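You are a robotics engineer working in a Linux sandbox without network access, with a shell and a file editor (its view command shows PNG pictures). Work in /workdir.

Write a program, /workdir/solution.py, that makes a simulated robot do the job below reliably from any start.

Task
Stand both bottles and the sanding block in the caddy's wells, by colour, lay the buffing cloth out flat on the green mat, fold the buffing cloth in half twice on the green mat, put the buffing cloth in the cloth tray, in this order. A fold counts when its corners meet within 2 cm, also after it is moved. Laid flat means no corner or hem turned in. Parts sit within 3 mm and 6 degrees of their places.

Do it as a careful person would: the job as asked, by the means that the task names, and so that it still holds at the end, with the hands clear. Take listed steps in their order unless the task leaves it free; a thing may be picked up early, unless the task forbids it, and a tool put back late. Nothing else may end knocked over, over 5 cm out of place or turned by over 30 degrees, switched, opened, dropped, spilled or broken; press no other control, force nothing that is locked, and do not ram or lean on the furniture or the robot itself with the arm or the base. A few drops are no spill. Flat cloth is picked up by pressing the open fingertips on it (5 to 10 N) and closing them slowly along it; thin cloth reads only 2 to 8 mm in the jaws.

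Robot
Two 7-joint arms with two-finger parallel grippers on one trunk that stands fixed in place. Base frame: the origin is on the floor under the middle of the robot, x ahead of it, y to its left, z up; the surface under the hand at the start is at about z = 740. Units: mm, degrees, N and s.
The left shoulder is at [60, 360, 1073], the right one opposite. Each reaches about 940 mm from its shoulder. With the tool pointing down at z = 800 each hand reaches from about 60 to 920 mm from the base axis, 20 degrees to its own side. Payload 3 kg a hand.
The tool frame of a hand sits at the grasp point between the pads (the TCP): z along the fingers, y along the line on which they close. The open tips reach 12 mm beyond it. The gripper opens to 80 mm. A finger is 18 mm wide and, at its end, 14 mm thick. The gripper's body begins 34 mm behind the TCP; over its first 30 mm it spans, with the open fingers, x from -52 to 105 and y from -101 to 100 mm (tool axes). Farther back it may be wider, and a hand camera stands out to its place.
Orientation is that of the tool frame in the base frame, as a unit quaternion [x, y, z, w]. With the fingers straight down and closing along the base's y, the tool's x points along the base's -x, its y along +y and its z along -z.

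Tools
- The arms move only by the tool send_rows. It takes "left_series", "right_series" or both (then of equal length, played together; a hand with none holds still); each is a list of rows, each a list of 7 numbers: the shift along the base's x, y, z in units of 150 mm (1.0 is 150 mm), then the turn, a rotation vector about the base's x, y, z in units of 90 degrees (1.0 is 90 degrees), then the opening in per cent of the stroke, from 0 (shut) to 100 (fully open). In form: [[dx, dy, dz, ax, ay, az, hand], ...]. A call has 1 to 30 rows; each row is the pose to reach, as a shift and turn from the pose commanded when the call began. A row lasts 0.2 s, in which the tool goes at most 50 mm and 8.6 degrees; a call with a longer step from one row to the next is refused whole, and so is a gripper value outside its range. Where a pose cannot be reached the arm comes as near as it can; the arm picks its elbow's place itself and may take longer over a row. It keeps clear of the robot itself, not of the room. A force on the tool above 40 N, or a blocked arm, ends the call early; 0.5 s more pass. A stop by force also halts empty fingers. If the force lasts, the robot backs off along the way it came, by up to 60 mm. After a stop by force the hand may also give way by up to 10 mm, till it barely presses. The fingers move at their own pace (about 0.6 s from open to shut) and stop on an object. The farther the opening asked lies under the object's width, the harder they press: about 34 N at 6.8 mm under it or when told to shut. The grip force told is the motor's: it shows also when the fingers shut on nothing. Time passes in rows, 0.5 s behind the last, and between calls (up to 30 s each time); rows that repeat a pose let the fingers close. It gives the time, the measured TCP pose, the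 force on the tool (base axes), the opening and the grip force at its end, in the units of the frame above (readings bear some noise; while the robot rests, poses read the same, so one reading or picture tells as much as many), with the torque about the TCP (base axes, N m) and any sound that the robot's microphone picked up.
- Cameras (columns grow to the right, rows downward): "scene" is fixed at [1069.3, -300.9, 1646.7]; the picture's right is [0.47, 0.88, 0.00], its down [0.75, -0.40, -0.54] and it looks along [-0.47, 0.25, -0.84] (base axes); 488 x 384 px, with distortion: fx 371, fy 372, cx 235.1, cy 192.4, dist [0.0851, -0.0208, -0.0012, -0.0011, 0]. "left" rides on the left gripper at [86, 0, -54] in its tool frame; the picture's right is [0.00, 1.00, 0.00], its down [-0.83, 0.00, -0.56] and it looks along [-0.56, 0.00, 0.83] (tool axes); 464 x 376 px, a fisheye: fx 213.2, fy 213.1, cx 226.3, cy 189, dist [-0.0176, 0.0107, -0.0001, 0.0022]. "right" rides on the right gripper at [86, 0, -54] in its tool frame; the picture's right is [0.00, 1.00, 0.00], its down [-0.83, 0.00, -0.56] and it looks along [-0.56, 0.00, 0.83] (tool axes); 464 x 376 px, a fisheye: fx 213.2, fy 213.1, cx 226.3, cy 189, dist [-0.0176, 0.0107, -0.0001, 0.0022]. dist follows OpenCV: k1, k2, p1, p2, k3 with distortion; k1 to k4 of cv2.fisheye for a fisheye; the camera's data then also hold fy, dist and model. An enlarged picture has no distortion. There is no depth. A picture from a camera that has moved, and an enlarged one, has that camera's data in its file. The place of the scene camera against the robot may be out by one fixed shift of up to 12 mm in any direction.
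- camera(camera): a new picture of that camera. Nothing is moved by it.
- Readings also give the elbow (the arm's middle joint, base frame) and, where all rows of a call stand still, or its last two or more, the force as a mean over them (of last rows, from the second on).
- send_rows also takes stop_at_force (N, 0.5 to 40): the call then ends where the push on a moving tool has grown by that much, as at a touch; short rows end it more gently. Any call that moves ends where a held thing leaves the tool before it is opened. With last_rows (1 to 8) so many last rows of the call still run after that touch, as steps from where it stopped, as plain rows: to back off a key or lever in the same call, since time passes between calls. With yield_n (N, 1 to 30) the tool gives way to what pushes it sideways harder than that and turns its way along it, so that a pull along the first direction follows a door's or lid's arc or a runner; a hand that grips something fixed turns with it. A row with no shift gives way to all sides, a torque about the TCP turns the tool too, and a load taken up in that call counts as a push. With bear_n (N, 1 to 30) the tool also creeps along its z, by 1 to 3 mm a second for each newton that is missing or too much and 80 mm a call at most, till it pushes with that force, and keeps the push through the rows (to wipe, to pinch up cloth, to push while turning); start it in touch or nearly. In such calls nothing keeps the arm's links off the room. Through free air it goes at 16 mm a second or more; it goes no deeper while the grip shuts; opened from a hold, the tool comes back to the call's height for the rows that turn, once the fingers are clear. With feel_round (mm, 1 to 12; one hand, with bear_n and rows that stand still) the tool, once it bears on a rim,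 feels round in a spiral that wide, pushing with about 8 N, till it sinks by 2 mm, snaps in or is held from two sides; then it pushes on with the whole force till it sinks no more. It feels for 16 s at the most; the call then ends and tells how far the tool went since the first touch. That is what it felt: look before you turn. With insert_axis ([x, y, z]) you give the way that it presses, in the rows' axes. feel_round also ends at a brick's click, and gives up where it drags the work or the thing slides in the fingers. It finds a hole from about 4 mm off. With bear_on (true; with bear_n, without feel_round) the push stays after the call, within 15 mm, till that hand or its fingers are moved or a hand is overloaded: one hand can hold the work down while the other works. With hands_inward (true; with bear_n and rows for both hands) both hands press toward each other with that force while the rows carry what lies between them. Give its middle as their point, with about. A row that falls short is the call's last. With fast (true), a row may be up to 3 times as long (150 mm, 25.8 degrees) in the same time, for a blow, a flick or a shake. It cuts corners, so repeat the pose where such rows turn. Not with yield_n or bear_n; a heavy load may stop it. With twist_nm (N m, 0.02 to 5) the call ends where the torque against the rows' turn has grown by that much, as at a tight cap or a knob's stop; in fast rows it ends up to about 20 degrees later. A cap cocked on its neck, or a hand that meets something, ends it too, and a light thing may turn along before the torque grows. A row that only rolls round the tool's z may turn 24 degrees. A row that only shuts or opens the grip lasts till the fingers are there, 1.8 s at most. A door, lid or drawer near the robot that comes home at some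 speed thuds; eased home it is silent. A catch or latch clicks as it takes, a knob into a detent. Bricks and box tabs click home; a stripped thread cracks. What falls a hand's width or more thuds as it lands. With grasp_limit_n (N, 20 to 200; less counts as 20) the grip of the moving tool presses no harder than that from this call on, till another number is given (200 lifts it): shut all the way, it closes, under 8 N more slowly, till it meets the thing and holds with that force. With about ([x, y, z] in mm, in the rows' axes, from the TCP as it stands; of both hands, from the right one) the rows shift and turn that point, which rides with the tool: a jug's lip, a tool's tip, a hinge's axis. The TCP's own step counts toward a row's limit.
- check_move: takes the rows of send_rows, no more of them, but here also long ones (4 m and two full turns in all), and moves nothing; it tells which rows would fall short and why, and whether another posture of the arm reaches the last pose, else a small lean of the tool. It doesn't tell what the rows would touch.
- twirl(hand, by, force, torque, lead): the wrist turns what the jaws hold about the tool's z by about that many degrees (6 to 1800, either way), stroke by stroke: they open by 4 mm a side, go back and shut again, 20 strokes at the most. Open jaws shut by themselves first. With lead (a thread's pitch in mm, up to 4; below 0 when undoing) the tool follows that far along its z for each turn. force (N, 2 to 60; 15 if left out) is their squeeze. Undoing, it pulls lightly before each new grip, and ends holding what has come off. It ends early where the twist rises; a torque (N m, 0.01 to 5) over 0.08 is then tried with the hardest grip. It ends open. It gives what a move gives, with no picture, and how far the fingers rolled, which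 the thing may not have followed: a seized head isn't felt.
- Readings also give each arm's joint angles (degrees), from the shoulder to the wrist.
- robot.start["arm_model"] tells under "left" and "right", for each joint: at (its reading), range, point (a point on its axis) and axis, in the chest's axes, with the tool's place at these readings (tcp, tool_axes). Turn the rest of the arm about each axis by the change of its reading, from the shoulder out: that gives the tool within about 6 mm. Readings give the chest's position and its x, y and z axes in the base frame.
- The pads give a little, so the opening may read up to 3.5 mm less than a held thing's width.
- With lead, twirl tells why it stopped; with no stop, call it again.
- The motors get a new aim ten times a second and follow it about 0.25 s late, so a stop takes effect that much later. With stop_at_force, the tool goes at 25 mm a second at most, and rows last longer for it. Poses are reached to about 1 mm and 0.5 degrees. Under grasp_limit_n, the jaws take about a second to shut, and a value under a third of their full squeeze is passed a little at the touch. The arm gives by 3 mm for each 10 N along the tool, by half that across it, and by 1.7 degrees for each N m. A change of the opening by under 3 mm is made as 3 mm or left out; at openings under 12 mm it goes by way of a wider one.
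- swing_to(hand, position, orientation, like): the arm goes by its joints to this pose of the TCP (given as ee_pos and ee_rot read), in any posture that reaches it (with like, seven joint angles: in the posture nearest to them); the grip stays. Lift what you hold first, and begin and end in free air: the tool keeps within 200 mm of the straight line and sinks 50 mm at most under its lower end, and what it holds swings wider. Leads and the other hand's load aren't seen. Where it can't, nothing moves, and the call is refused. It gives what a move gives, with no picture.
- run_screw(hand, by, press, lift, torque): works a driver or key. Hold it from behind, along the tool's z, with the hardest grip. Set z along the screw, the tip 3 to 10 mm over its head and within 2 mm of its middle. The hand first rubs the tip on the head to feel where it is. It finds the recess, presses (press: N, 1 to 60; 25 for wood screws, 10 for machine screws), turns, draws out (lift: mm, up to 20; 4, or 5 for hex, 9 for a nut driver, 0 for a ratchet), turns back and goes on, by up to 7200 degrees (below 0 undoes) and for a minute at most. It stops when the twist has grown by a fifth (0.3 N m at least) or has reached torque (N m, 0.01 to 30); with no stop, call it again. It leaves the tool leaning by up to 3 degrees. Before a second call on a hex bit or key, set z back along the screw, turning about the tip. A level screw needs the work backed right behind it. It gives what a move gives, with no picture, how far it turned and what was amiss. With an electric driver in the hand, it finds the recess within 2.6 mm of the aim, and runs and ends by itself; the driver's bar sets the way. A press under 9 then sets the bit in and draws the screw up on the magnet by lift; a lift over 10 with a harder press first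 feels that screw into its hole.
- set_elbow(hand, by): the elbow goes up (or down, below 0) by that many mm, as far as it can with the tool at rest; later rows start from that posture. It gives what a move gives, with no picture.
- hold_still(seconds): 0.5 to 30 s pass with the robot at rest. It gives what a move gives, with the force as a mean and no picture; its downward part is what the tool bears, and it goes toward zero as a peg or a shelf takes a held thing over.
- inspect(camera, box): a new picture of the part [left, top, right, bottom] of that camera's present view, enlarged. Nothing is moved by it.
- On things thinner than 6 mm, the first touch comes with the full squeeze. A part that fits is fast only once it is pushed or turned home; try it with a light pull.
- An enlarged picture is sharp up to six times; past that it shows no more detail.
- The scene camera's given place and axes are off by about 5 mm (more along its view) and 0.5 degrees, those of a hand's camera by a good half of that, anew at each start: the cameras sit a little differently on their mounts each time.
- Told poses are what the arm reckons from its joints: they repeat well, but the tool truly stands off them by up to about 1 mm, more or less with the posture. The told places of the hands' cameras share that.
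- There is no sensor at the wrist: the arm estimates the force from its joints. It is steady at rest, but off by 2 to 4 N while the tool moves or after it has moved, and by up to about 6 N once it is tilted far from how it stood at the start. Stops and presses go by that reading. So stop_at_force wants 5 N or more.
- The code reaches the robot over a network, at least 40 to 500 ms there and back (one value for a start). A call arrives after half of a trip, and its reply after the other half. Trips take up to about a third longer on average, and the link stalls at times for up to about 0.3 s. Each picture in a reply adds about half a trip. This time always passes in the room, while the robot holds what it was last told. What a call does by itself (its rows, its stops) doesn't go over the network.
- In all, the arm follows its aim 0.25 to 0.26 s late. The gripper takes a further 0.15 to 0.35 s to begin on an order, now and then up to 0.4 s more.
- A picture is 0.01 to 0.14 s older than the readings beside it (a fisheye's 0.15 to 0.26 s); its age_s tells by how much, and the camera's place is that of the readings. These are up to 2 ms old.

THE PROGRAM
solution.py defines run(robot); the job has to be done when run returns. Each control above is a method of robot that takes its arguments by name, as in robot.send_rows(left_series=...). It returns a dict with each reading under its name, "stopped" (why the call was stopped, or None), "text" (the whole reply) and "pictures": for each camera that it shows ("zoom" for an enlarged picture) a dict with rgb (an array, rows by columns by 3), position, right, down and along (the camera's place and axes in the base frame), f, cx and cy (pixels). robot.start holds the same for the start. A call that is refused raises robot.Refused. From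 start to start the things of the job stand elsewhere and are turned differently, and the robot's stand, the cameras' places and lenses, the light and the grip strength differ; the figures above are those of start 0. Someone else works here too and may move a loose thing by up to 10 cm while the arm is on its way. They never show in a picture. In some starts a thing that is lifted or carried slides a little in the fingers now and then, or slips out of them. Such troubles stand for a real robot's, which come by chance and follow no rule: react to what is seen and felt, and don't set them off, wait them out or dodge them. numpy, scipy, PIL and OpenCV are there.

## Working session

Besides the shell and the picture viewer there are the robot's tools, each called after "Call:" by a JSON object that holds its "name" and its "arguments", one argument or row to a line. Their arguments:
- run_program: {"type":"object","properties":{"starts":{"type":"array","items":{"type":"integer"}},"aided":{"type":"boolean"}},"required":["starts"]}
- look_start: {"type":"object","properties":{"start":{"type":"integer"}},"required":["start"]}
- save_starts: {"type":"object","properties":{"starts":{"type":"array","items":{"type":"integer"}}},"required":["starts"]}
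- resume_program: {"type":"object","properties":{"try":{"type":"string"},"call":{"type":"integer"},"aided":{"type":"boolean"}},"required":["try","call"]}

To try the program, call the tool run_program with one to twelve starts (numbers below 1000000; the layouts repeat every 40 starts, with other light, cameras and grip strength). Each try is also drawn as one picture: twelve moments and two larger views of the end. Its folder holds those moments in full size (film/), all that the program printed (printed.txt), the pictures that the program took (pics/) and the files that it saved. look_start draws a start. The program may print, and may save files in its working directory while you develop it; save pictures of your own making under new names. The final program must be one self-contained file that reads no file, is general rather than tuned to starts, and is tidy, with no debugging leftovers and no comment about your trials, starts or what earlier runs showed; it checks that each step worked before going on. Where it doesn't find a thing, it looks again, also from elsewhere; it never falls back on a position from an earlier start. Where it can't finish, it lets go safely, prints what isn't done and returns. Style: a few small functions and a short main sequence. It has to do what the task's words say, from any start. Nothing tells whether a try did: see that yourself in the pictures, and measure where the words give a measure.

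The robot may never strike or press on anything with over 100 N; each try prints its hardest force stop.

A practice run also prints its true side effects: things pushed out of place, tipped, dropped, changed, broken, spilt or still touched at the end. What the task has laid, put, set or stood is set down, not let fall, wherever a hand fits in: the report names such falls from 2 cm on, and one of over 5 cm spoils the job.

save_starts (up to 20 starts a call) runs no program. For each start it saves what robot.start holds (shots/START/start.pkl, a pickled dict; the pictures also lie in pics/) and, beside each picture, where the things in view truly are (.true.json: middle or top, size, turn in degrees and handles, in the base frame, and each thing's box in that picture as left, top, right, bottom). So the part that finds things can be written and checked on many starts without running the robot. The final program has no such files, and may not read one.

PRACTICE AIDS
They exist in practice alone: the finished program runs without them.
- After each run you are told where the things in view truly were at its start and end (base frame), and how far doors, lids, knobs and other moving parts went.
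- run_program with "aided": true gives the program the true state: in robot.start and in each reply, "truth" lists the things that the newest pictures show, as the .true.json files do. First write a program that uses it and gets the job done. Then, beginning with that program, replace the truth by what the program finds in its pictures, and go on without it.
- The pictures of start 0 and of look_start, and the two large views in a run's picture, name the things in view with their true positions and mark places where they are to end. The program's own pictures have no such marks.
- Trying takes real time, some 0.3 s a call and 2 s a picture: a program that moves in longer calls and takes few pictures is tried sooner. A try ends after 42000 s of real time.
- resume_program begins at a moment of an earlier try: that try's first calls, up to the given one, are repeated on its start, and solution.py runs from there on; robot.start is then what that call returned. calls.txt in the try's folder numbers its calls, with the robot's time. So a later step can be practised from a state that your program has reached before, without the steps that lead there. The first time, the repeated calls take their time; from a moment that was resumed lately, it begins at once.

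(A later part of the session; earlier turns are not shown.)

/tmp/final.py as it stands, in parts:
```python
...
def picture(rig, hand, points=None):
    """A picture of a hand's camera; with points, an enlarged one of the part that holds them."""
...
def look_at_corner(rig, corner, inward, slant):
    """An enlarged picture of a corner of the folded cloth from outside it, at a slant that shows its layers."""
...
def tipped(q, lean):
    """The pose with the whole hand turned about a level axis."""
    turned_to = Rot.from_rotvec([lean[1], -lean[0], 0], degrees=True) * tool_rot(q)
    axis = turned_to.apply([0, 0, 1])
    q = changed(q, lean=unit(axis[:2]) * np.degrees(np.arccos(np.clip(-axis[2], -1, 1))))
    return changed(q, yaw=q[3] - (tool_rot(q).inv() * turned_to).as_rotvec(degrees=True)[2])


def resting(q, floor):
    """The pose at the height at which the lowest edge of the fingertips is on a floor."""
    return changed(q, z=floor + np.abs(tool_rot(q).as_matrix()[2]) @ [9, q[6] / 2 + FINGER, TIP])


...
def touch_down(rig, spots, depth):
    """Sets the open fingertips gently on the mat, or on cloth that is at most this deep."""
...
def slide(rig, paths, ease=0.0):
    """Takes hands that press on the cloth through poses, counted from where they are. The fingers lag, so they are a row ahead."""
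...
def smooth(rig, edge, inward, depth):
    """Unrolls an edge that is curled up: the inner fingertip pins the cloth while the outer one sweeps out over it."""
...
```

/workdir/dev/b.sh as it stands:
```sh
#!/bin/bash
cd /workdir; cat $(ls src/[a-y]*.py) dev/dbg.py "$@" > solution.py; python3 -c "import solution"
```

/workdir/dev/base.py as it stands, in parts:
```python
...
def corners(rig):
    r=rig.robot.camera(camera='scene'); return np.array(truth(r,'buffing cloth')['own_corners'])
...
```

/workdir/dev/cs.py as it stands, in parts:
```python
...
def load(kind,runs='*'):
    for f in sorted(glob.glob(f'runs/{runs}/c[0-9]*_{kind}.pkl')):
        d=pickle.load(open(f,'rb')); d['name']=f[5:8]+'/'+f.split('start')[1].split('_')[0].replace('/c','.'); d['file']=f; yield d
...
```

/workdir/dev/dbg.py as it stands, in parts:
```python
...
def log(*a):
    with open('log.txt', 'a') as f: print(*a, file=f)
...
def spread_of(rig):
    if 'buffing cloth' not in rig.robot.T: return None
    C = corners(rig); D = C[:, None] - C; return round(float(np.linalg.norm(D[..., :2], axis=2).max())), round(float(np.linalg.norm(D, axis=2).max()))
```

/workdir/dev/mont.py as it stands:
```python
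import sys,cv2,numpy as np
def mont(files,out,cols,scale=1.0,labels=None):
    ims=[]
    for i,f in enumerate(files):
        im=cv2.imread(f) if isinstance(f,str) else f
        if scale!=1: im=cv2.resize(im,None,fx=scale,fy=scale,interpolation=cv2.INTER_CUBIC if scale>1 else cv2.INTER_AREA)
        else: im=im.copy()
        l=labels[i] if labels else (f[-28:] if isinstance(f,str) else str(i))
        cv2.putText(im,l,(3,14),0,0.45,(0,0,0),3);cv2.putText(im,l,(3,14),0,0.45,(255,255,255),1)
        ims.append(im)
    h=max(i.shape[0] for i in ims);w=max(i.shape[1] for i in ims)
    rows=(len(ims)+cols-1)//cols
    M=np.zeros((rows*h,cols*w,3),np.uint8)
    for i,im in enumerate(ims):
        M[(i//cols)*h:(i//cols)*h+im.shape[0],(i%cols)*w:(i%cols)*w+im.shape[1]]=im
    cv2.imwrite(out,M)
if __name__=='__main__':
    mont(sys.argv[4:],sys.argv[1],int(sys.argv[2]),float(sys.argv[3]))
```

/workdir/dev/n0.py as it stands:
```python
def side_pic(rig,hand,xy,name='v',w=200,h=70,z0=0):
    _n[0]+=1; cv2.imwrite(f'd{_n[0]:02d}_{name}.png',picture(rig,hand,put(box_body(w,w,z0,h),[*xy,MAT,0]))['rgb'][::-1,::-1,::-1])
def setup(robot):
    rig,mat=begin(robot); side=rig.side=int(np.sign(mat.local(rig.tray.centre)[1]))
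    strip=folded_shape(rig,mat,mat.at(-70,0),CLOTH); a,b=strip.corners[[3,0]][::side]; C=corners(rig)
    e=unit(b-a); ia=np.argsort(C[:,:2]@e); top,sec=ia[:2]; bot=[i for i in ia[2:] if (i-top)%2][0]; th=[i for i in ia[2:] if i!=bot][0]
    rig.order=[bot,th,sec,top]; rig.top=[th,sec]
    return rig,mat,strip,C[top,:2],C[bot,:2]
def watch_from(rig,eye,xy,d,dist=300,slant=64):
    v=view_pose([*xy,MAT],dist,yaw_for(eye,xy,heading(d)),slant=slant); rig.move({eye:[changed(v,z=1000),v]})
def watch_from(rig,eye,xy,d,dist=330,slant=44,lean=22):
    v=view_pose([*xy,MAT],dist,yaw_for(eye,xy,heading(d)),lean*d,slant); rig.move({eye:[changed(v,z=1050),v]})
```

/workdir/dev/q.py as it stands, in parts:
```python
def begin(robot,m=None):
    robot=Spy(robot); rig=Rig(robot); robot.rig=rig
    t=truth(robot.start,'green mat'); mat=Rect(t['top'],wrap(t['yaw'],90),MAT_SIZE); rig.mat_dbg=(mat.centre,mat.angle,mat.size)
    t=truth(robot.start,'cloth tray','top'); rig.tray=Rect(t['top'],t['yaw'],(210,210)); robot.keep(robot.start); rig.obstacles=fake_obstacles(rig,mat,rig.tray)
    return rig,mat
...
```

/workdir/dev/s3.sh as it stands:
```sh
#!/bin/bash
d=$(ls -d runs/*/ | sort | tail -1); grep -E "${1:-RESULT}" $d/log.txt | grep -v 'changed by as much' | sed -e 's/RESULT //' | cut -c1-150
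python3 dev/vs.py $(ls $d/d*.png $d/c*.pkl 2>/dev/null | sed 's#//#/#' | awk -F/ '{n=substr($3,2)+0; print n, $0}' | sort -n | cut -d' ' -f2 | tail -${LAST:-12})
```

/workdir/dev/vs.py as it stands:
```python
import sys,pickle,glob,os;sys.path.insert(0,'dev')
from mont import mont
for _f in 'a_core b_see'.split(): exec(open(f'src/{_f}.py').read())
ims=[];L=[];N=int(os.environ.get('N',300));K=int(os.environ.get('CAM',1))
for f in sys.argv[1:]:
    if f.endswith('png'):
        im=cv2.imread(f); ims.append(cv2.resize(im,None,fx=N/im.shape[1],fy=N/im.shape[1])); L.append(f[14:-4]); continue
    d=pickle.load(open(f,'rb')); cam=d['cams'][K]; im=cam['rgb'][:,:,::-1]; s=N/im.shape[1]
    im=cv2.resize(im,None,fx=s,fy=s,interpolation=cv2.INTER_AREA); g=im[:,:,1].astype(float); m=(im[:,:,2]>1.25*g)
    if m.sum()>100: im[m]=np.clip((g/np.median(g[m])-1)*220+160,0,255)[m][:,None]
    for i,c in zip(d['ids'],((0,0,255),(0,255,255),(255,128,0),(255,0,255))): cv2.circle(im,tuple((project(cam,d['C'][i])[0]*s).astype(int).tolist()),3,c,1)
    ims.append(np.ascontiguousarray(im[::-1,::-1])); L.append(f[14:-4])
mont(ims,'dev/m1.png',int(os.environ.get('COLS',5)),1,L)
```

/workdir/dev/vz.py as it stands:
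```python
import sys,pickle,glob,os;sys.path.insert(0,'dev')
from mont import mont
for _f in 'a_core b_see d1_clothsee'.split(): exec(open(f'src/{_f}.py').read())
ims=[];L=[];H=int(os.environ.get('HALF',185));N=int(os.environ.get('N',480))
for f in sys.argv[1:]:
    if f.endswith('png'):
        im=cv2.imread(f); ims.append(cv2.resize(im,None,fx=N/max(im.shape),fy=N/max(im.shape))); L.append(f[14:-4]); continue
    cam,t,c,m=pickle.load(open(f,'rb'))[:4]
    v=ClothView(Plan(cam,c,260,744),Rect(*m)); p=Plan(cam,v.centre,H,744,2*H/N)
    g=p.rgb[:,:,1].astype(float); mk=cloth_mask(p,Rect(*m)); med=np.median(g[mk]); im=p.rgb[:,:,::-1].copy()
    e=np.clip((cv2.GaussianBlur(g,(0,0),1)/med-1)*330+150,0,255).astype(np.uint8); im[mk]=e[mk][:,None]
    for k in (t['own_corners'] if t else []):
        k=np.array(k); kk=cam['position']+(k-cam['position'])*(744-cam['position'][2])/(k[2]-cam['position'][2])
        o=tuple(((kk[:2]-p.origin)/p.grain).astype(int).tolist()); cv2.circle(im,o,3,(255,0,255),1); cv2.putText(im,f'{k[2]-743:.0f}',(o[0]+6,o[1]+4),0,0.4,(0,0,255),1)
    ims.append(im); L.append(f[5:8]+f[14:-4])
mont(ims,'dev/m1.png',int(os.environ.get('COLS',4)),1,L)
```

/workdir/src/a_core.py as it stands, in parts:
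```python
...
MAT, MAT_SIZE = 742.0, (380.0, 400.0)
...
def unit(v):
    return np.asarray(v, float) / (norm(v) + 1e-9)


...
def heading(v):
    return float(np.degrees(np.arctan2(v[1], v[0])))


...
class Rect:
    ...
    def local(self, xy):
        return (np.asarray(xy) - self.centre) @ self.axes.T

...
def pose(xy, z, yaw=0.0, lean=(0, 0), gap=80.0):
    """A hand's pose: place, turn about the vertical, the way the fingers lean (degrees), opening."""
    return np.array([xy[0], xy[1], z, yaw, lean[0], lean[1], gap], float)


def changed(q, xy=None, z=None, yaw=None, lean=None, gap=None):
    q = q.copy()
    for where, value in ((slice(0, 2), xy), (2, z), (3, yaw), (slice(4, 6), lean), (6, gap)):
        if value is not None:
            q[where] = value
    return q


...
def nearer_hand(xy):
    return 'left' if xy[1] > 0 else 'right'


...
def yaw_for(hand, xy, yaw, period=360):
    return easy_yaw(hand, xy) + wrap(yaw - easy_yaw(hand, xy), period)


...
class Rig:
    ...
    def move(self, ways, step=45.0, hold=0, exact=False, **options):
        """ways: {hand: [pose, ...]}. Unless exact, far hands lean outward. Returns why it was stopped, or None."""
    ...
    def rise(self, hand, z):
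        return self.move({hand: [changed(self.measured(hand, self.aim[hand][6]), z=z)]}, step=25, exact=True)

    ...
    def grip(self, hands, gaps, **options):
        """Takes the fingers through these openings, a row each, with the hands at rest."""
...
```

View /workdir/dev/m1.png

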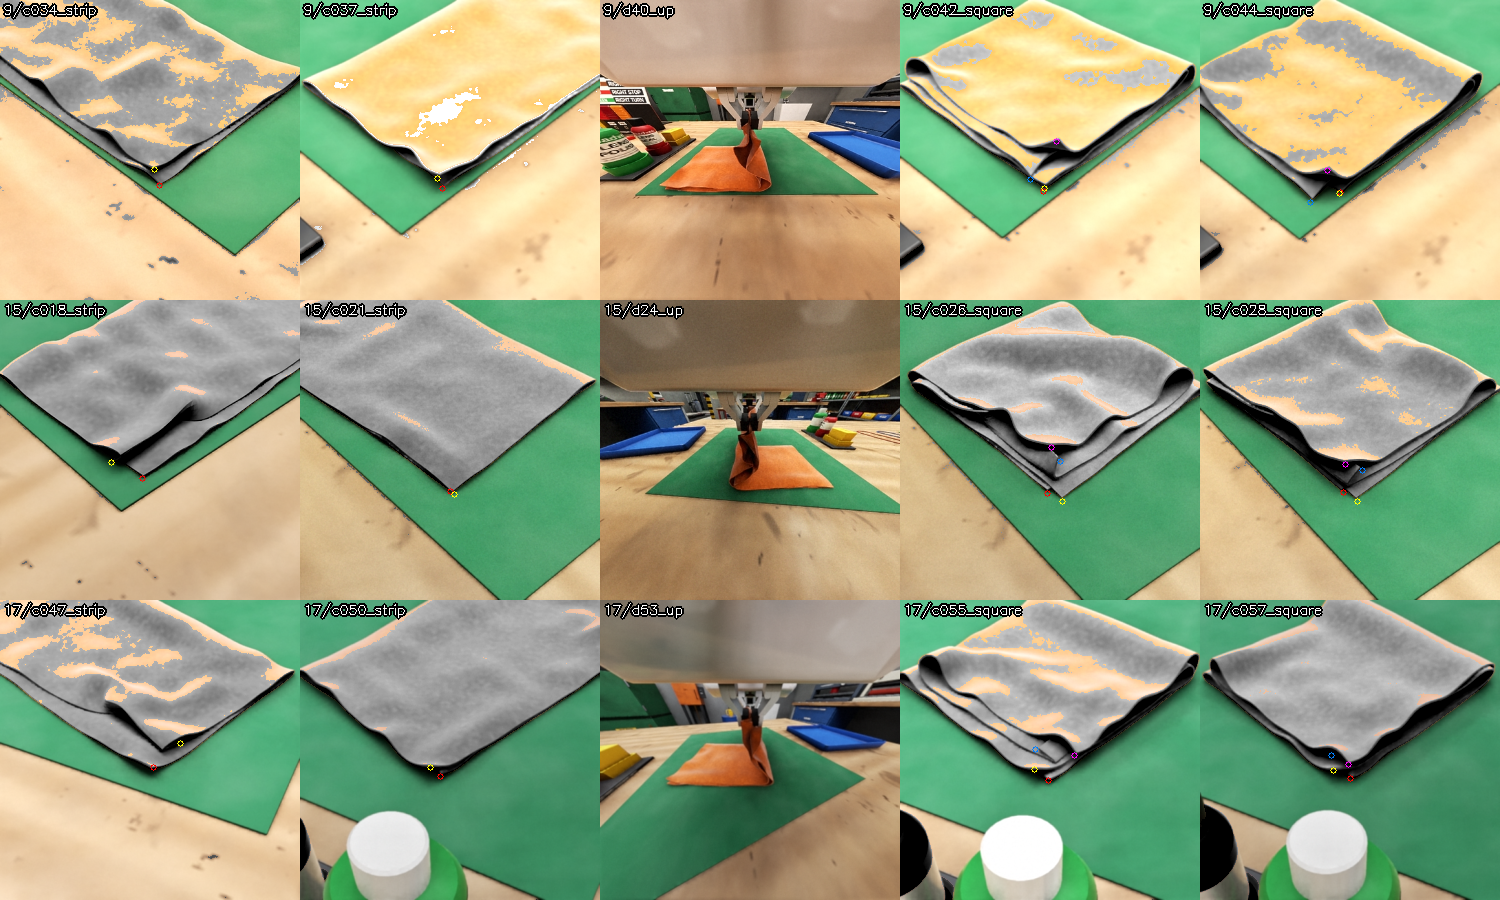

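```bash
cd /workdir; grep -E 'RESULT (fold2|square|flat)' runs/172_start9/log.txt | sed 's/|.*@/@/'; sed -n '512,520p' runs/172_start9/calls.txt | cut -c1-100
cat >> dev/n0.py <<'EOF'
def setup4(robot):
    """a twice folded cloth: order by height is not safe, so give it by ORDER"""
    rig,mat=begin(robot); rig.side=int(np.sign(mat.local(rig.tray.centre)[1])); return rig,mat
def show(rig,name):
    rig.robot.camera(camera='scene'); log('RESULT',name,corners(rig).round().astype(int).tolist(),spread_of(rig),rig.truth_cloth['lies_open'],rig.truth_cloth['top_z'],round(time.time()-_T0))
def press(rig,xy,yaw,secs=0,n=8):
    h=nearer_hand(xy); q=resting(pose(xy,0,yaw_for(h,xy,yaw,180),gap=0),MAT)
    rig.move({h:[changed(rig.aim[h],z=max(rig.aim[h][2],850)),changed(q,z=850),changed(q,z=q[2]+10)]},step=30); rig.move({h:[changed(q,z=q[2])]},step=1.2,stop_at_force=n)
    if secs: rig.read=rig.robot.hold_still(seconds=secs)
    rig.rise(h,850)
EOF
cat > dev/o2.py <<'EOF'
def run(robot):
    rig,mat=setup4(robot); show(rig,'start')
    for i in range(2): rig.read=rig.robot.hold_still(seconds=30); show(rig,'waited')
    C=corners(rig); t=C[np.argmax(C[:,2])]; inward=unit(np.array(rig.truth_cloth['centre'][:2])-C[:,:2].mean(0))
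    for secs in (0,0,30,30):
        press(rig,t[:2]+14*inward,heading(inward),secs); show(rig,f'pressed {secs}')
EOF
dev/b.sh dev/q.py dev/n0.py dev/o2.py
```

```text
RESULT flat [290. 294.] 7 6 0.95 757.0 call 392 real 2022
RESULT fold2 right 105 2.6 2.7 30 @ 515
RESULT square 2,3,6 3,-8,6 -17,-6,24 =21/30 @ 545
RESULT square 3,3,3 20,-5,2 8,-2,22 =20/23 @ 556
RESULT square 3,3,4 26,-5,0 20,-3,20 =26/28 @ 567
512 1324.2 s inspect
513 1327.4 s send_rows
514 1327.8 s inspect
515 1330.4 s send_rows
516 1333.4 s send_rows
517 1337.0 s send_rows
518 1337.4 s camera
519 1338.8 s send_rows
520 1342.4 s send_rows
```

```bash
cd /workdir; grep -E 'RESULT (fold2|square|flat|strip)' runs/170_start10/log.txt | sed 's/|.*@/@/'; sed -n '348,355p' runs/170_start10/calls.txt | cut -c1-100
```

```text
RESULT flat [290. 293.] 12 11 0.95 757.0 call 222 real 1017
RESULT stripA 5,-12,9  @ 292
RESULT stripA 11,2,8  @ 301
RESULT stripB -12,-14,3  @ 306
RESULT stripB -1,-2,9  @ 315
RESULT stripB -4,3,9  @ 324
RESULT fold2 right 69 2.7 3.8 30 @ 347
RESULT square -5,-0,10 -5,-5,9 -18,-17,31 =25/40 @ 358
RESULT square -1,3,7 -2,-1,7 0,-1,21 =4/21 @ 370
RESULT square -0,4,5 8,-3,6 12,-4,20 =14/23 @ 381
348 824.0 s send_rows
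349 827.3 s send_rows
350 830.8 s send_rows
351 835.8 s send_rows
352 837.8 s swing_to
353 838.0 s inspect
354 842.2 s send_rows
355 845.4 s send_rows
```

Call:
{"name": "resume_program", "arguments": {
  "try": "170_start10",
  "call": 353,
  "aided": true
}}

```text
start 10: the program ran to its end; ended at 982 s after 26 calls; force stops 1, the hardest at 53 N; side effects: none; picture: runs/173_start10/film.png
truly, at the start (base frame, mm): polish bottle middle [723.0, -358.0, 790.0], turned -23.0 degrees; sealant bottle middle [512.0, -224.0, 786.0], turned -68.0 degrees; sanding block middle [518.0, -330.0, 763.0], turned 68.0 degrees; buffing cloth middle [532.0, 72.0, 763.0], its own corners [[583.0, 62.0, 743.0], [606.0, 138.0, 762.0], [506.0, 39.0, 754.0], [528.0, -27.0, 746.0]], 21% lying open; green mat top [627.0, 96.0, 742.0], turned 87.0 degrees; cloth tray top [695.0, 418.0, 744.0], turned 85.0 degrees; polishing caddy middle [680.0, -178.0, 754.0], turned 177.0 degrees; red plug middle [568.0, -417.0, 746.0], turned 87.0 degrees; right lamp cluster middle [466.0, -481.0, 804.0], turned 87.0 degrees; red plug middle [565.0, -467.0, 746.0], turned 87.0 degrees; red test lead middle [685.0, -449.0, 742.0]; blue plug middle [562.0, -517.0, 746.0], turned 87.0 degrees; cloth tray middle [695.0, 418.0, 752.0], turned 85.0 degrees; blue test lead middle [679.0, -549.0, 742.0]; blue plug middle [559.0, -566.0, 746.0], turned 87.0 degrees; green plug middle [556.0, -616.0, 746.0], turned 87.0 degrees
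truly, at the end (base frame, mm): polish bottle middle [743.0, -183.0, 798.0], turned -43.0 degrees; sealant bottle middle [686.0, -178.0, 794.0], turned -70.0 degrees; sanding block middle [623.0, -174.0, 771.0], turned 176.0 degrees; buffing cloth middle [596.0, 11.0, 747.0], its own corners [[549.0, -74.0, 743.0], [548.0, -69.0, 753.0], [552.0, -68.0, 752.0], [560.0, -52.0, 774.0]], 26% lying open; green mat top [627.0, 96.0, 742.0], turned 87.0 degrees; cloth tray top [695.0, 418.0, 744.0], turned 85.0 degrees; polishing caddy middle [681.0, -178.0, 754.0], turned 177.0 degrees; red plug middle [568.0, -417.0, 746.0], turned 87.0 degrees; red plug middle [565.0, -467.0, 746.0], turned 87.0 degrees; right lamp cluster middle [466.0, -481.0, 804.0], turned 87.0 degrees; red test lead middle [685.0, -449.0, 742.0]; blue plug middle [562.0, -517.0, 746.0], turned 87.0 degrees
```

```bash
cd /workdir; grep RESULT runs/173*/log.txt
```

```text
RESULT start [[549, -74, 743], [548, -69, 753], [552, -68, 752], [560, -52, 774]] (25, 40) 0.26 774.0 1399
RESULT waited [[549, -74, 743], [548, -69, 753], [552, -68, 752], [560, -52, 774]] (25, 40) 0.26 774.0 1416
RESULT waited [[549, -74, 743], [548, -69, 753], [552, -68, 752], [560, -52, 774]] (25, 40) 0.26 774.0 1434
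RESULT pressed 0 [[549, -74, 743], [548, -69, 753], [552, -68, 752], [560, -52, 774]] (25, 40) 0.26 774.0 1439
RESULT pressed 0 [[549, -74, 743], [548, -69, 753], [552, -68, 752], [560, -52, 774]] (25, 40) 0.26 774.0 1442
RESULT pressed 30 [[549, -74, 743], [548, -69, 753], [552, -68, 752], [560, -52, 774]] (25, 40) 0.26 774.0 1462
RESULT pressed 30 [[549, -74, 743], [548, -69, 753], [552, -68, 752], [560, -52, 774]] (25, 40) 0.26 774.0 1482
```

```bash
cd /workdir; grep -v RESULT runs/173*/log.txt | cut -c1-250; tail -28 runs/173*/calls.txt | cut -c1-60 | tr '\n' ';'
```

```text
  call 9 right hand out of reach, approached as far as the arm can: row 15 (row 15: the arm would meet the other arm; short by 28.0 mm and 3.0 degrees)
  call 10 right hand out of reach, approached as far as the arm can: row 4 (row 4: the arm would meet the other arm; short by 3.0 mm and 0.0 degrees)
  call 13 right hand out of reach, approached as far as the arm can: row 2 (row 2: the arm would meet the other arm; short by 5.0 mm and 1.0 degrees)
  call 14 right hand out of reach, approached as far as the arm can: row 4 (row 4: the arm would meet the other arm; short by 4.0 mm and 0.0 degrees)
  call 17 right hand out of reach, approached as far as the arm can: row 2 (row 2: the arm would meet the other arm; short by 29.0 mm and 4.0 degrees)
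  call 18 right hand out of reach, approached as far as the arm can: row 3 (row 3: the arm would meet the other arm; short by 4.0 mm and 0.0 degrees)
  call 22 right hand out of reach, approached as far as the arm can: row 2 (row 2: the arm would meet the other arm; short by 29.0 mm and 4.0 degrees)
  call 23 right hand out of reach, approached as far as the arm can: row 3 (row 3: the arm would meet the other arm; short by 4.0 mm and 0.0 degrees)
352 837.8 s swing_to;353 838.0 s inspect;354 838.4 s camera;355 838.7 s camera;356 839.1 s camera;357 839.5 s camera;358 870.4 s hold_still;359 870.6 s camera;360 901.5 s hold_still;361 901.7 s camera;362 905.6 s send_rows;363 907.2 s send_rows;364 908.7 s send_rows;365 909.0 s camera;366 910.2 s send_rows;367 911.8 s send_rows;368 912.7 s send_rows;369 913.0 s camera;370 914.2 s send_rows;371 915.6 s send_rows;372 946.4 s hold_still;373 947.3 s send_rows;374 947.5 s camera;375 948.8 s send_rows;376 950.2 s send_rows;377 980.9 s hold_still;378 981.9 s send_rows;379 982.1 s camera;
```

```bash
cd /workdir; sed -i 's/    h=nearer_hand(xy); q=resting(pose(xy,0,yaw_for(h,xy,yaw,180),gap=0),MAT)/&; make_way(rig,h)/' dev/n0.py
cat > dev/o2.py <<'EOF'
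def run(robot):
    rig,mat=setup4(robot); show(rig,'start')
    C=corners(rig); i=np.argmax(C[:,2]); inward=unit(np.array(rig.truth_cloth['centre'][:2])-C[:,:2].mean(0))
    for d,secs in ((26,0),(18,0),(10,0),(10,30),(10,30),(2,0)):
        press(rig,corners(rig)[i,:2]+d*inward,heading(inward),secs,5); picture(rig,nearer_hand(C[0])); show(rig,f'pressed {d} {secs}')
        if d in(18,2) or secs: cv2.imwrite(f'd{rig.robot.calls:02d}_v.png',look_at_corner(rig,C[0,:2],inward,48)['rgb'][::-1,::-1,::-1])
EOF
dev/b.sh dev/q.py dev/n0.py dev/o2.py
```

```text
(no output)
```

Call:
{"name": "resume_program", "arguments": {
  "try": "170_start10",
  "call": 353,
  "aided": true
}}

```text
start 10: the program ran to its end; ended at 959 s after 45 calls; force stops 0; side effects: none; picture: runs/174_start10/film.png
truly, at the start (base frame, mm): polish bottle middle [723.0, -358.0, 790.0], turned -23.0 degrees; sealant bottle middle [512.0, -224.0, 786.0], turned -68.0 degrees; sanding block middle [518.0, -330.0, 763.0], turned 68.0 degrees; buffing cloth middle [532.0, 72.0, 763.0], its own corners [[583.0, 62.0, 743.0], [606.0, 138.0, 762.0], [506.0, 39.0, 754.0], [528.0, -27.0, 746.0]], 21% lying open; green mat top [627.0, 96.0, 742.0], turned 87.0 degrees; cloth tray top [695.0, 418.0, 744.0], turned 85.0 degrees; polishing caddy middle [680.0, -178.0, 754.0], turned 177.0 degrees; red plug middle [568.0, -417.0, 746.0], turned 87.0 degrees; right lamp cluster middle [466.0, -481.0, 804.0], turned 87.0 degrees; red plug middle [565.0, -467.0, 746.0], turned 87.0 degrees; red test lead middle [685.0, -449.0, 742.0]; blue plug middle [562.0, -517.0, 746.0], turned 87.0 degrees; cloth tray middle [695.0, 418.0, 752.0], turned 85.0 degrees; blue test lead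 middle [679.0, -549.0, 742.0]; blue plug middle [559.0, -566.0, 746.0], turned 87.0 degrees; green plug middle [556.0, -616.0, 746.0], turned 87.0 degrees
truly, at the end (base frame, mm): polish bottle middle [743.0, -183.0, 798.0], turned -43.0 degrees; sealant bottle middle [686.0, -178.0, 794.0], turned -70.0 degrees; sanding block middle [623.0, -174.0, 771.0], turned 176.0 degrees; buffing cloth middle [595.0, 11.0, 747.0], its own corners [[549.0, -74.0, 744.0], [548.0, -72.0, 752.0], [553.0, -73.0, 751.0], [555.0, -47.0, 762.0]], 26% lying open; green mat top [627.0, 96.0, 742.0], turned 87.0 degrees; cloth tray top [695.0, 418.0, 744.0], turned 85.0 degrees; polishing caddy middle [681.0, -178.0, 754.0], turned 177.0 degrees; red plug middle [568.0, -417.0, 746.0], turned 87.0 degrees; right lamp cluster middle [466.0, -481.0, 804.0], turned 87.0 degrees; red plug middle [565.0, -467.0, 746.0], turned 87.0 degrees; red test lead middle [685.0, -449.0, 742.0]; blue plug middle [562.0, -517.0, 746.0], turned 87.0 degrees; blue plug middle [559.0, -566.0, 746.0], turned 87.0 degrees; blue test lead middle [679.0, -549.0, 742.0]
```

```bash
cd /workdir; rm -f dev/m1.png; N=360 COLS=4 dev/s3.sh 'RESULT|STOP'
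```

```text
start [[549, -74, 743], [548, -69, 753], [552, -68, 752], [560, -52, 774]] (25, 40) 0.26 774.0 5
pressed 26 0 [[549, -74, 744], [548, -70, 753], [552, -70, 755], [560, -47, 771]] (29, 40) 0.26 771.0 29
pressed 18 0 [[549, -74, 744], [548, -71, 753], [553, -71, 754], [560, -48, 770]] (28, 38) 0.26 770.0 44
pressed 10 0 [[549, -74, 744], [548, -71, 753], [553, -72, 753], [559, -49, 769]] (27, 37) 0.26 769.0 61
pressed 10 30 [[549, -74, 744], [548, -71, 753], [553, -72, 751], [558, -49, 768]] (27, 36) 0.26 768.0 161
pressed 10 30 [[549, -74, 744], [548, -71, 753], [553, -73, 751], [557, -51, 769]] (24, 35) 0.26 769.0 263
pressed 2 0 [[549, -74, 744], [548, -72, 752], [553, -73, 751], [555, -47, 762]] (28, 33) 0.26 767.0 280
```

View /workdir/dev/m1.png

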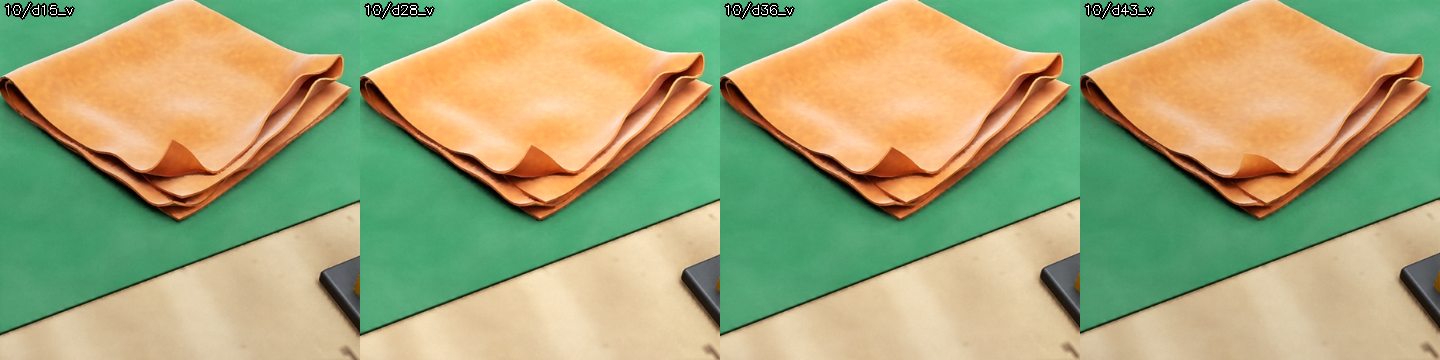

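```bash
cd /workdir; cat > dev/o2.py <<'EOF'
def iron(rig,hand,tip,inward,end,n):
    """sweep with the outer finger, stop when its inner face is `end` inside the tip, then press with it"""
    xy=tip+70*inward; q=pose(xy,0,yaw_for(hand,xy,heading(inward)+90,180))
    P=lambda gap,t: resting(tipped(changed(q,xy=xy-gap/2*inward,gap=gap),-t*inward),MAT)
    path=[P(g,2.3) for g in np.linspace(12,70-end,10)]
    touch_down(rig,{hand:path[0]},5); slide(rig,{hand:path+[P(70-end,t) for t in (1.5,0.7,0,-0.7,-1.4)]})
    rig.grip([hand],[70-end]*3,bear_n=n); rig.rise(hand,MAT+70)
def run(robot):
    rig,mat=setup4(robot); show(rig,'start')
    C=corners(rig); i=np.argmax(C[:,2]); inward=unit(np.array(rig.truth_cloth['centre'][:2])-C[:,:2].mean(0)); h=nearer_hand(C[0])
    def see(name): cv2.imwrite(f'd{rig.robot.calls:02d}_v.png',look_at_corner(rig,C[0,:2],inward,48)['rgb'][::-1,::-1,::-1]); show(rig,name)
    tip=C[0,:2]+[2,8]
    smooth(rig,tip,inward,2); see('sweep')
    iron(rig,h,tip,inward,24,10); see('iron24')
    iron(rig,h,tip,inward,12,10); see('iron12')
    for d in (30,20,10):
        press(rig,corners(rig)[i,:2]+d*inward,heading(inward),0,8); picture(rig,h); show(rig,f'pressed {d}')
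    see('end')
EOF
dev/b.sh dev/q.py dev/n0.py dev/o2.py
```

```text
(no output)
```

Call:
{"name": "resume_program", "arguments": {
  "try": "170_start10",
  "call": 353,
  "aided": true
}}

```text
start 10: the program ran to its end; ended at 933 s after 52 calls; force stops 0; side effects: none; picture: runs/175_start10/film.png
truly, at the start (base frame, mm): polish bottle middle [723.0, -358.0, 790.0], turned -23.0 degrees; sealant bottle middle [512.0, -224.0, 786.0], turned -68.0 degrees; sanding block middle [518.0, -330.0, 763.0], turned 68.0 degrees; buffing cloth middle [532.0, 72.0, 763.0], its own corners [[583.0, 62.0, 743.0], [606.0, 138.0, 762.0], [506.0, 39.0, 754.0], [528.0, -27.0, 746.0]], 21% lying open; green mat top [627.0, 96.0, 742.0], turned 87.0 degrees; cloth tray top [695.0, 418.0, 744.0], turned 85.0 degrees; polishing caddy middle [680.0, -178.0, 754.0], turned 177.0 degrees; red plug middle [568.0, -417.0, 746.0], turned 87.0 degrees; right lamp cluster middle [466.0, -481.0, 804.0], turned 87.0 degrees; red plug middle [565.0, -467.0, 746.0], turned 87.0 degrees; red test lead middle [685.0, -449.0, 742.0]; blue plug middle [562.0, -517.0, 746.0], turned 87.0 degrees; cloth tray middle [695.0, 418.0, 752.0], turned 85.0 degrees; blue test lead middle [679.0, -549.0, 742.0]; blue plug middle [559.0, -566.0, 746.0], turned 87.0 degrees; green plug middle [556.0, -616.0, 746.0], turned 87.0 degrees
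truly, at the end (base frame, mm): polish bottle middle [743.0, -183.0, 798.0], turned -43.0 degrees; sealant bottle middle [686.0, -178.0, 794.0], turned -70.0 degrees; sanding block middle [623.0, -174.0, 771.0], turned 176.0 degrees; buffing cloth middle [595.0, 11.0, 747.0], its own corners [[549.0, -74.0, 743.0], [546.0, -74.0, 750.0], [556.0, -79.0, 749.0], [547.0, -69.0, 764.0]], 26% lying open; green mat top [627.0, 96.0, 742.0], turned 87.0 degrees; cloth tray top [695.0, 418.0, 744.0], turned 85.0 degrees; polishing caddy middle [681.0, -178.0, 754.0], turned 177.0 degrees; red plug middle [568.0, -417.0, 746.0], turned 87.0 degrees; right lamp cluster middle [466.0, -481.0, 804.0], turned 87.0 degrees; red plug middle [565.0, -467.0, 746.0], turned 87.0 degrees; red test lead middle [685.0, -449.0, 742.0]; blue plug middle [562.0, -517.0, 746.0], turned 87.0 degrees; blue plug middle [559.0, -566.0, 746.0], turned 87.0 degrees; blue test lead middle [679.0, -549.0, 742.0]
```

```bash
cd /workdir; rm -f dev/m1.png; N=360 COLS=4 dev/s3.sh 'RESULT|STOP'
```

```text
start [[549, -74, 743], [548, -69, 753], [552, -68, 752], [560, -52, 774]] (25, 40) 0.26 774.0 3
sweep [[549, -74, 743], [547, -73, 751], [556, -77, 749], [549, -70, 762]] (10, 19) 0.26 766.0 54
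iron24 [[549, -74, 743], [547, -74, 750], [556, -78, 749], [548, -71, 761]] (11, 18) 0.26 766.0 101
iron12 [[549, -74, 743], [546, -74, 750], [556, -79, 749], [547, -70, 763]] (13, 20) 0.26 766.0 142
pressed 30 [[549, -74, 743], [546, -74, 750], [556, -79, 749], [547, -70, 762]] (13, 20) 0.26 766.0 155
pressed 20 [[549, -74, 743], [546, -74, 750], [556, -79, 749], [548, -69, 764]] (13, 22) 0.26 766.0 168
pressed 10 [[549, -74, 743], [546, -74, 750], [556, -79, 749], [547, -69, 764]] (13, 22) 0.26 766.0 181
end [[549, -74, 743], [546, -74, 750], [556, -79, 749], [547, -69, 764]] (13, 22) 0.26 766.0 183
```

View /workdir/dev/m1.png

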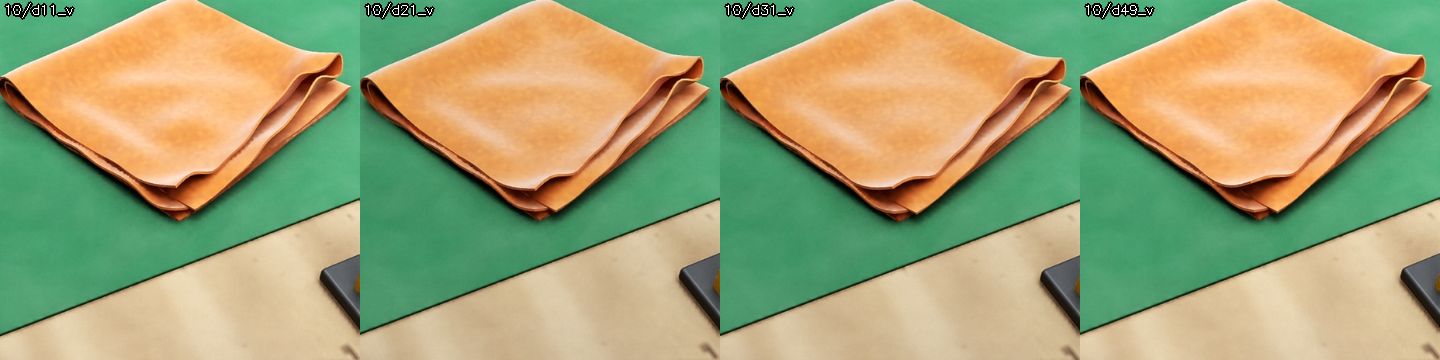

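```bash
cd /workdir; cat > dev/cz.py <<'EOF'
import glob,pickle,re,sys,numpy as np,ast
F=[]
for d in sorted(sum([glob.glob(f'runs/{n}_start*') for n in sys.argv[1:]],[])):
    L=open(d+'/log.txt').read().split('\n'); last=None; flats=[]; n=0; acts=[]
    for l in L:
        m=re.match(r'(d\d+_topc?) t .*?(\[\[.*\]\])',l)
        if m: last=(m[1],ast.literal_eval(m[2]))
        if l.startswith('  -> '): acts.append(l.split()[1][:2])
        if 'RESULT flat' in l: flats.append((*last,acts)); acts=[]
    sq=sorted(glob.glob(d+'/c*_square.pkl'))
    for name,C,acts in flats:
        k=int(re.findall(r'\d+',name)[0]); s=[f for f in sq if k<int(f.split('/c')[-1][:3])<k+22]
        if not s: continue
        p=pickle.load(open(s[0],'rb')); O=p['order']; D=p['C'][O]; q=pickle.load(open(s[-1],'rb')); E=q['C'][O]
        print(d[5:],'flat z b,h,s,t',[C[i][2]-743 for i in O],'| sq z',(D[:,2]-743).astype(int).tolist(),'last',(E[:,2]-743).astype(int).tolist(),'t-s',round((D[3]-D[2])[:2]@p['e']),round((D[3]-D[2])[:2]@p['o']),''.join(acts[-6:]))
        F.append(f'{d}/{name}.pkl')
open('/tmp/F','w').write(' '.join(F))
EOF
python3 dev/cz.py 170 172; rm -f dev/m1.png; HALF=180 N=260 COLS=6 python3 dev/vz.py $(cat /tmp/F)
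```

```text
170_start10 flat z b,h,s,t [0, 6, 14, 12] | sq z [0, 10, 9, 31] last [0, 5, 6, 20] t-s -13 -12 titititislSQ
170_start11 flat z b,h,s,t [10, 0, 0, 6] | sq z [0, 3, 10, 20] last [0, 3, 9, 15] t-s -15 -3 titiSQslSQ
170_start18 flat z b,h,s,t [0, 0, 1, 1] | sq z [0, 2, 2, 7] last [0, 1, 2, 8] t-s -2 -4 tislSQ
170_start19 flat z b,h,s,t [5, 0, 0, 2] | sq z [2, 2, 19, 22] last [0, 1, 11, 16] t-s -9 -6 titititislSQ
170_start3 flat z b,h,s,t [0, 0, 17, 0] | sq z [0, 2, 0, 7] last [0, 2, 0, 7] t-s -10 2 titislSQ
170_start40 flat z b,h,s,t [0, 0, 0, 0] | sq z [4, 4, 10, 10] last [4, 4, 10, 10] t-s -12 3 tisltislSQ
170_start41 flat z b,h,s,t [13, 1, 0, 0] | sq z [0, 2, 7, 8] last [0, 1, 4, 5] t-s -11 -6 tislSQ
170_start44 flat z b,h,s,t [14, 1, 13, 7] | sq z [0, 0, 7, 6] last [0, -2, 0, 8] t-s -50 -27 tislslslSQtu
170_start7 flat z b,h,s,t [18, 7, 0, 9] | sq z [0, 5, 5, 9] last [0, 5, 5, 9] t-s -8 -2 tislSQtu
170_start9 flat z b,h,s,t [0, 0, 16, 4] | sq z [0, 2, 8, 21] last [0, 2, 2, 15] t-s -15 -11 SQslSQtislSQ
172_start10 flat z b,h,s,t [0, 0, 0, 0] | sq z [3, 3, 11, 12] last [3, 0, 7, 4] t-s -2 -2 tititislSQ
172_start10 flat z b,h,s,t [0, 0, 0, 0] | sq z [5, 4, 18, 5] last [3, 2, 15, 4] t-s -11 11 tititislslSQ
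172_start11 flat z b,h,s,t [0, 1, 8, 0] | sq z [5, 6, 3, 9] last [2, 4, 0, 5] t-s -6 -18 titititislSQ
172_start13 flat z b,h,s,t [0, 0, 8, 0] | sq z [0, 0, 2, 6] last [0, 0, 2, 4] t-s -10 -1 titislSQ
172_start15 flat z b,h,s,t [0, 0, 6, 0] | sq z [1, 0, 17, 21] last [0, 0, 15, 21] t-s -8 -1 tislSQ
172_start17 flat z b,h,s,t [8, 7, 0, 5] | sq z [4, 11, 9, 12] last [3, 10, 7, 15] t-s -10 22 tititislSQtu
172_start2 flat z b,h,s,t [14, 0, 0, 0] | sq z [0, 2, 0, 8] last [0, 1, 0, 7] t-s -5 -12 titislslslSQ
172_start44 flat z b,h,s,t [8, 10, 9, 2] | sq z [0, 5, 4, 6] last [0, 3, 3, 6] t-s -11 -21 tislSQ
172_start8 flat z b,h,s,t [0, 10, 0, 7] | sq z [0, 10, 9, 7] last [0, 10, 9, 7] t-s -17 -14 slSQtuSQslSQ
172_start9 flat z b,h,s,t [12, 11, 5, 12] | sq z [0, 6, 6, 24] last [0, 4, 0, 20] t-s -20 2 titislslSQtu
```

View /workdir/dev/m1.png

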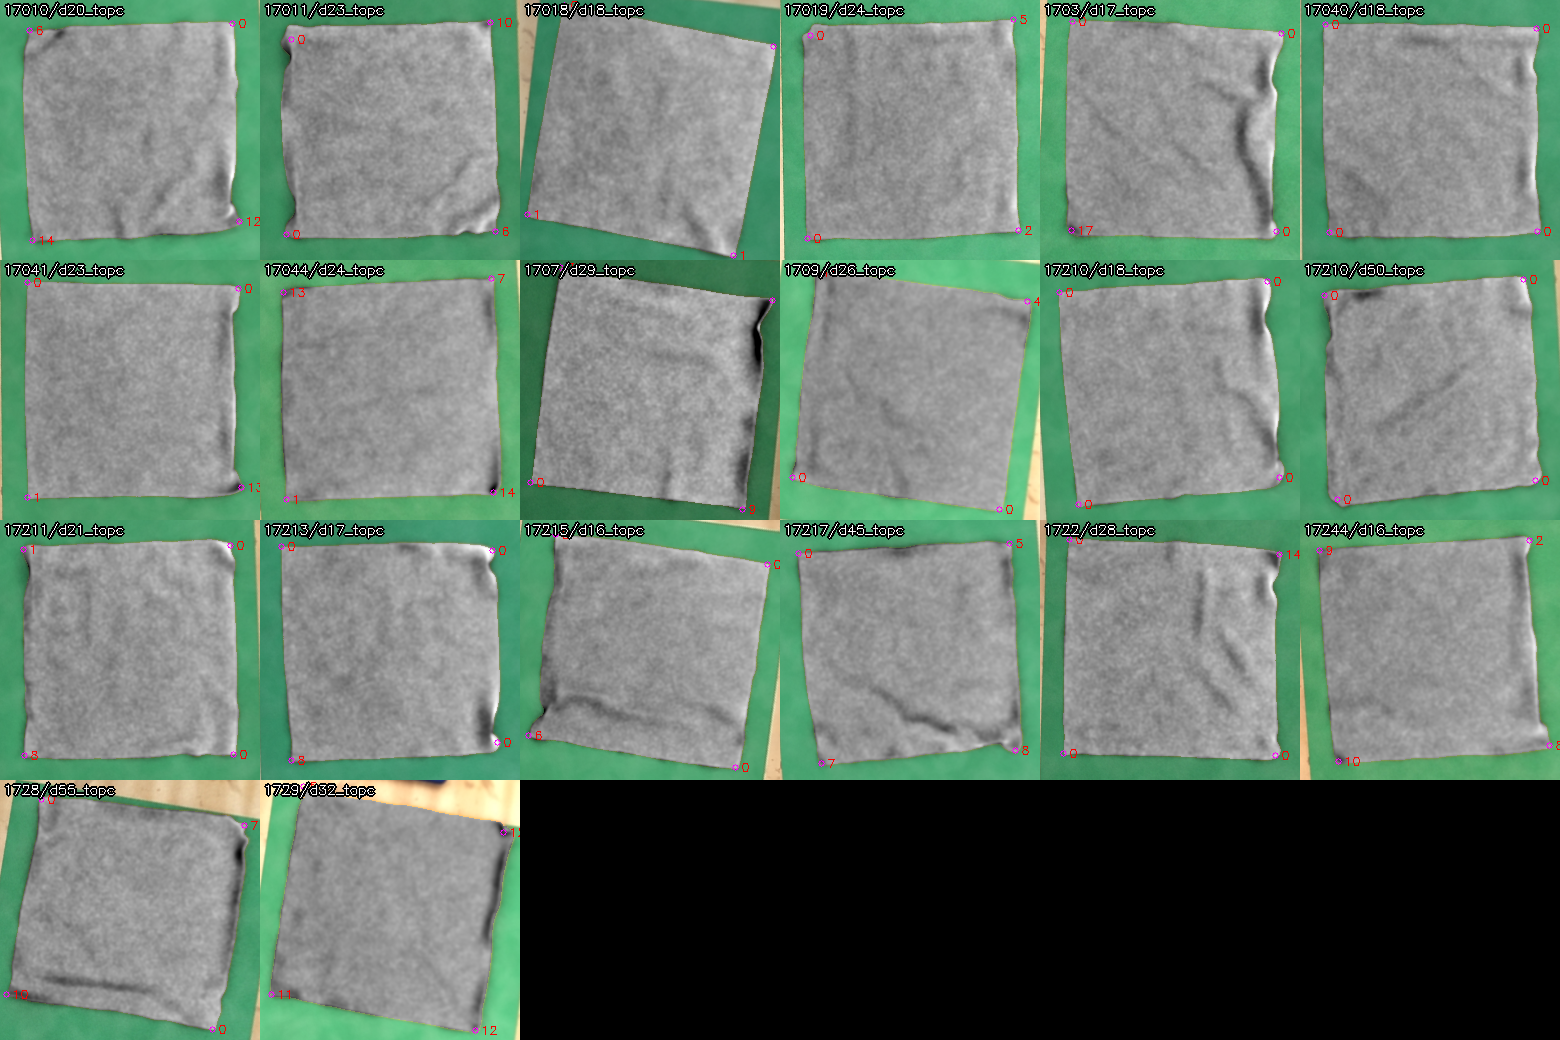

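```bash
cd /workdir; cat > dev/sp.sh <<'EOF'
#!/bin/bash
n=$1; shift
for s in "$@"; do echo -n "== $s "; grep -E '  -> |RESULT (flat|FAILED|smooth)|  shut|out of reach|NO ROOM|left the tool' runs/${n}_start$s/log.txt | awk '{ if ($1=="->") printf "; %s%s", substr($2,1,2), ($2=="tip"?$3:$3); else if ($1=="shut") {gsub(/[\[\],]/,""); printf "(%s%s)", $2, ($3=="call"?"":" "$3)} else if ($2=="smooth") printf "[%s/%s]", substr($7,3),substr($10,3); else if ($0~/out of reach/) printf "R"; else if ($0~/NO ROOM/) printf "N"; else if ($0~/left the tool/) printf "L"; else printf "<%s>", $2}'; echo; done
EOF
chmod +x dev/sp.sh; dev/sp.sh 172 6 8 9 17 12; rm -f dev/m1.png; HALF=215 N=176 COLS=9 python3 dev/vz.py $(ls -v runs/172_start6/d*_top.pkl) $(ls -v runs/172_start8/d*_top.pkl) 2>&1 | tail -3
```

```text
== 6 ; ti.(3.6); ti.(1.9); sl214w147L(2.4 2.9)[802/78][807/79]; sl144w161L(2.4 10.1); SQ34w202(2.4 2.4)[936/93][937/93]; tu111w216(2.6 3.6)[977/95][979/95]; SQ49w202(2.4 1.9)[861/83][857/83]; sl155w188(2.4 2.4)[972/95][965/95]; SQ58w195(2.4 2.4)[914/89][940/91]; tu159w204(2.9 2.9)[894/88][977/96]; ti.(2.4); ti.(3.4); sl347w171RR; ti.LL(2.6); ti.(2.6); ti.(2.6); ti.(3.6); ti.(1.9); ti.(3.4); sl263w201(1.9 2.6)[889/88][889/87]; SQ67w202(2.4 1.9)[929/91][940/92]; tu127w198(2.4 1.9)[948/93][959/94]; SQ115w198RR[961/95][975/96]; sl147w232L(1.9 9.6)R[987/97][992/97]; SQ83w211(1.9 2.4)[977/95]<FAILED>
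== 8 ; ti.(2.0); ti.(2.3); sl159w167(2.3 2.2); sl282w112(2.3 2.3); sl286w132(2.5 3.0); ti.(3.1); ti.(4.2); sl282w83(2.1 2.3); ti.(2.7); ti.(3.8); ti.(2.0); ti.(3.2); sl286w116(2.5 2.2); sl140w177(2.3 2.2)[894/89][902/9]; SQ51w198(2.3 2.3)[943/94][954/94]; tu73w195(2.3 2.3)[979/96][959/94]; SQ92w217(2.0 2.0); ti.(2.5); ti.L(2.3); ti.(3.2); ti.(3.1); sl246w137(2.9 2.2); SQ242w182(2.5 2.5)[852/82][849/82]; tu88w210(2.3 2.3)[950/93][947/92]; SQ100w207L(2.2 2.7)[949/92][947/91]; sl162w200(2.2 2.5)[972/95][955/94]; SQ116w193L(2.1 2.3)[958/92][964/93]<flat>(3.0 2.7)(3.0)(1.4)RRRRRRRRRRRRRR<FAILED>
== 9 ; ti.(2.0); ti.(3.1); ti.(2.0); ti.(3.2); ti.(2.7); ti.(3.2); ti.L(2.6); ti.(2.3); sl305w201(2.6 2.5); ti.(2.3); ti.(2.9); sl222w122(2.2 2.2); sl215w245(2.3 2.3)[976/97][963/95]; SQ61w196(2.3 2.3)[976/95][962/92]; tu69w191(2.3 2.3)[988/96][982/95]<flat>(2.0 2.5)L(2.6)(2.6)RRRL(3.5)<FAILED>
== 17 ; ti.(4.2); ti.(3.4); sl146w182(2.9 4.2); SQ43w195(2.4 2.7)[916/91][930/92]; tu29w200(2.7 2.4)[954/92][945/92]; SQ15w206(2.6 2.4)[954/93][945/92]; sl104w202(2.6 0.3)[919/9][926/91]; SQ283w208(2.9 3.8); ti.(2.9); ti.(7.5); sl250w97(2.9 1.8); SQ6w207RR; tu180w206RR; ti.(2.4); ti.(3.0); ti.(2.6); ti.(4.2); ti.(3.8); sl234w127(2.9 2.7); SQ62w192(2.6 2.6)[933/92][948/94]; tu126w201(2.6 2.9)[943/91][958/92]<flat>(3.0 2.9)L(2.9)(3.4)(12.5)<FAILED>
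== 12 L; ti.(3.4); sl236w177(2.7 9.9); SQ10w197(2.5 2.5)[983/99][984/99]<flat>(12.6 3.1)L<FAILED>; ti.(4.0); sl308w173(2.9 2.7); sl303w127L(2.9 2.3); sl237w142(4.4 4.2); ti.(3.1); sl301w212(2.1 2.7)RRR; ti.(2.5); ti.(4.4); ti.(11.5); ti.L(2.9); ti.(3.1); ti.(4.2); ti.(3.1); ti.(3.6); ti.(2.5); ti.(4.0); sl378w75(3.6 2.7); SQ236w196(2.9 2.1)[970/95][963/94]; tu62w200(3.1 2.7)[985/96][981/96]<flat>(3.4 3.6)<FAILED>
```

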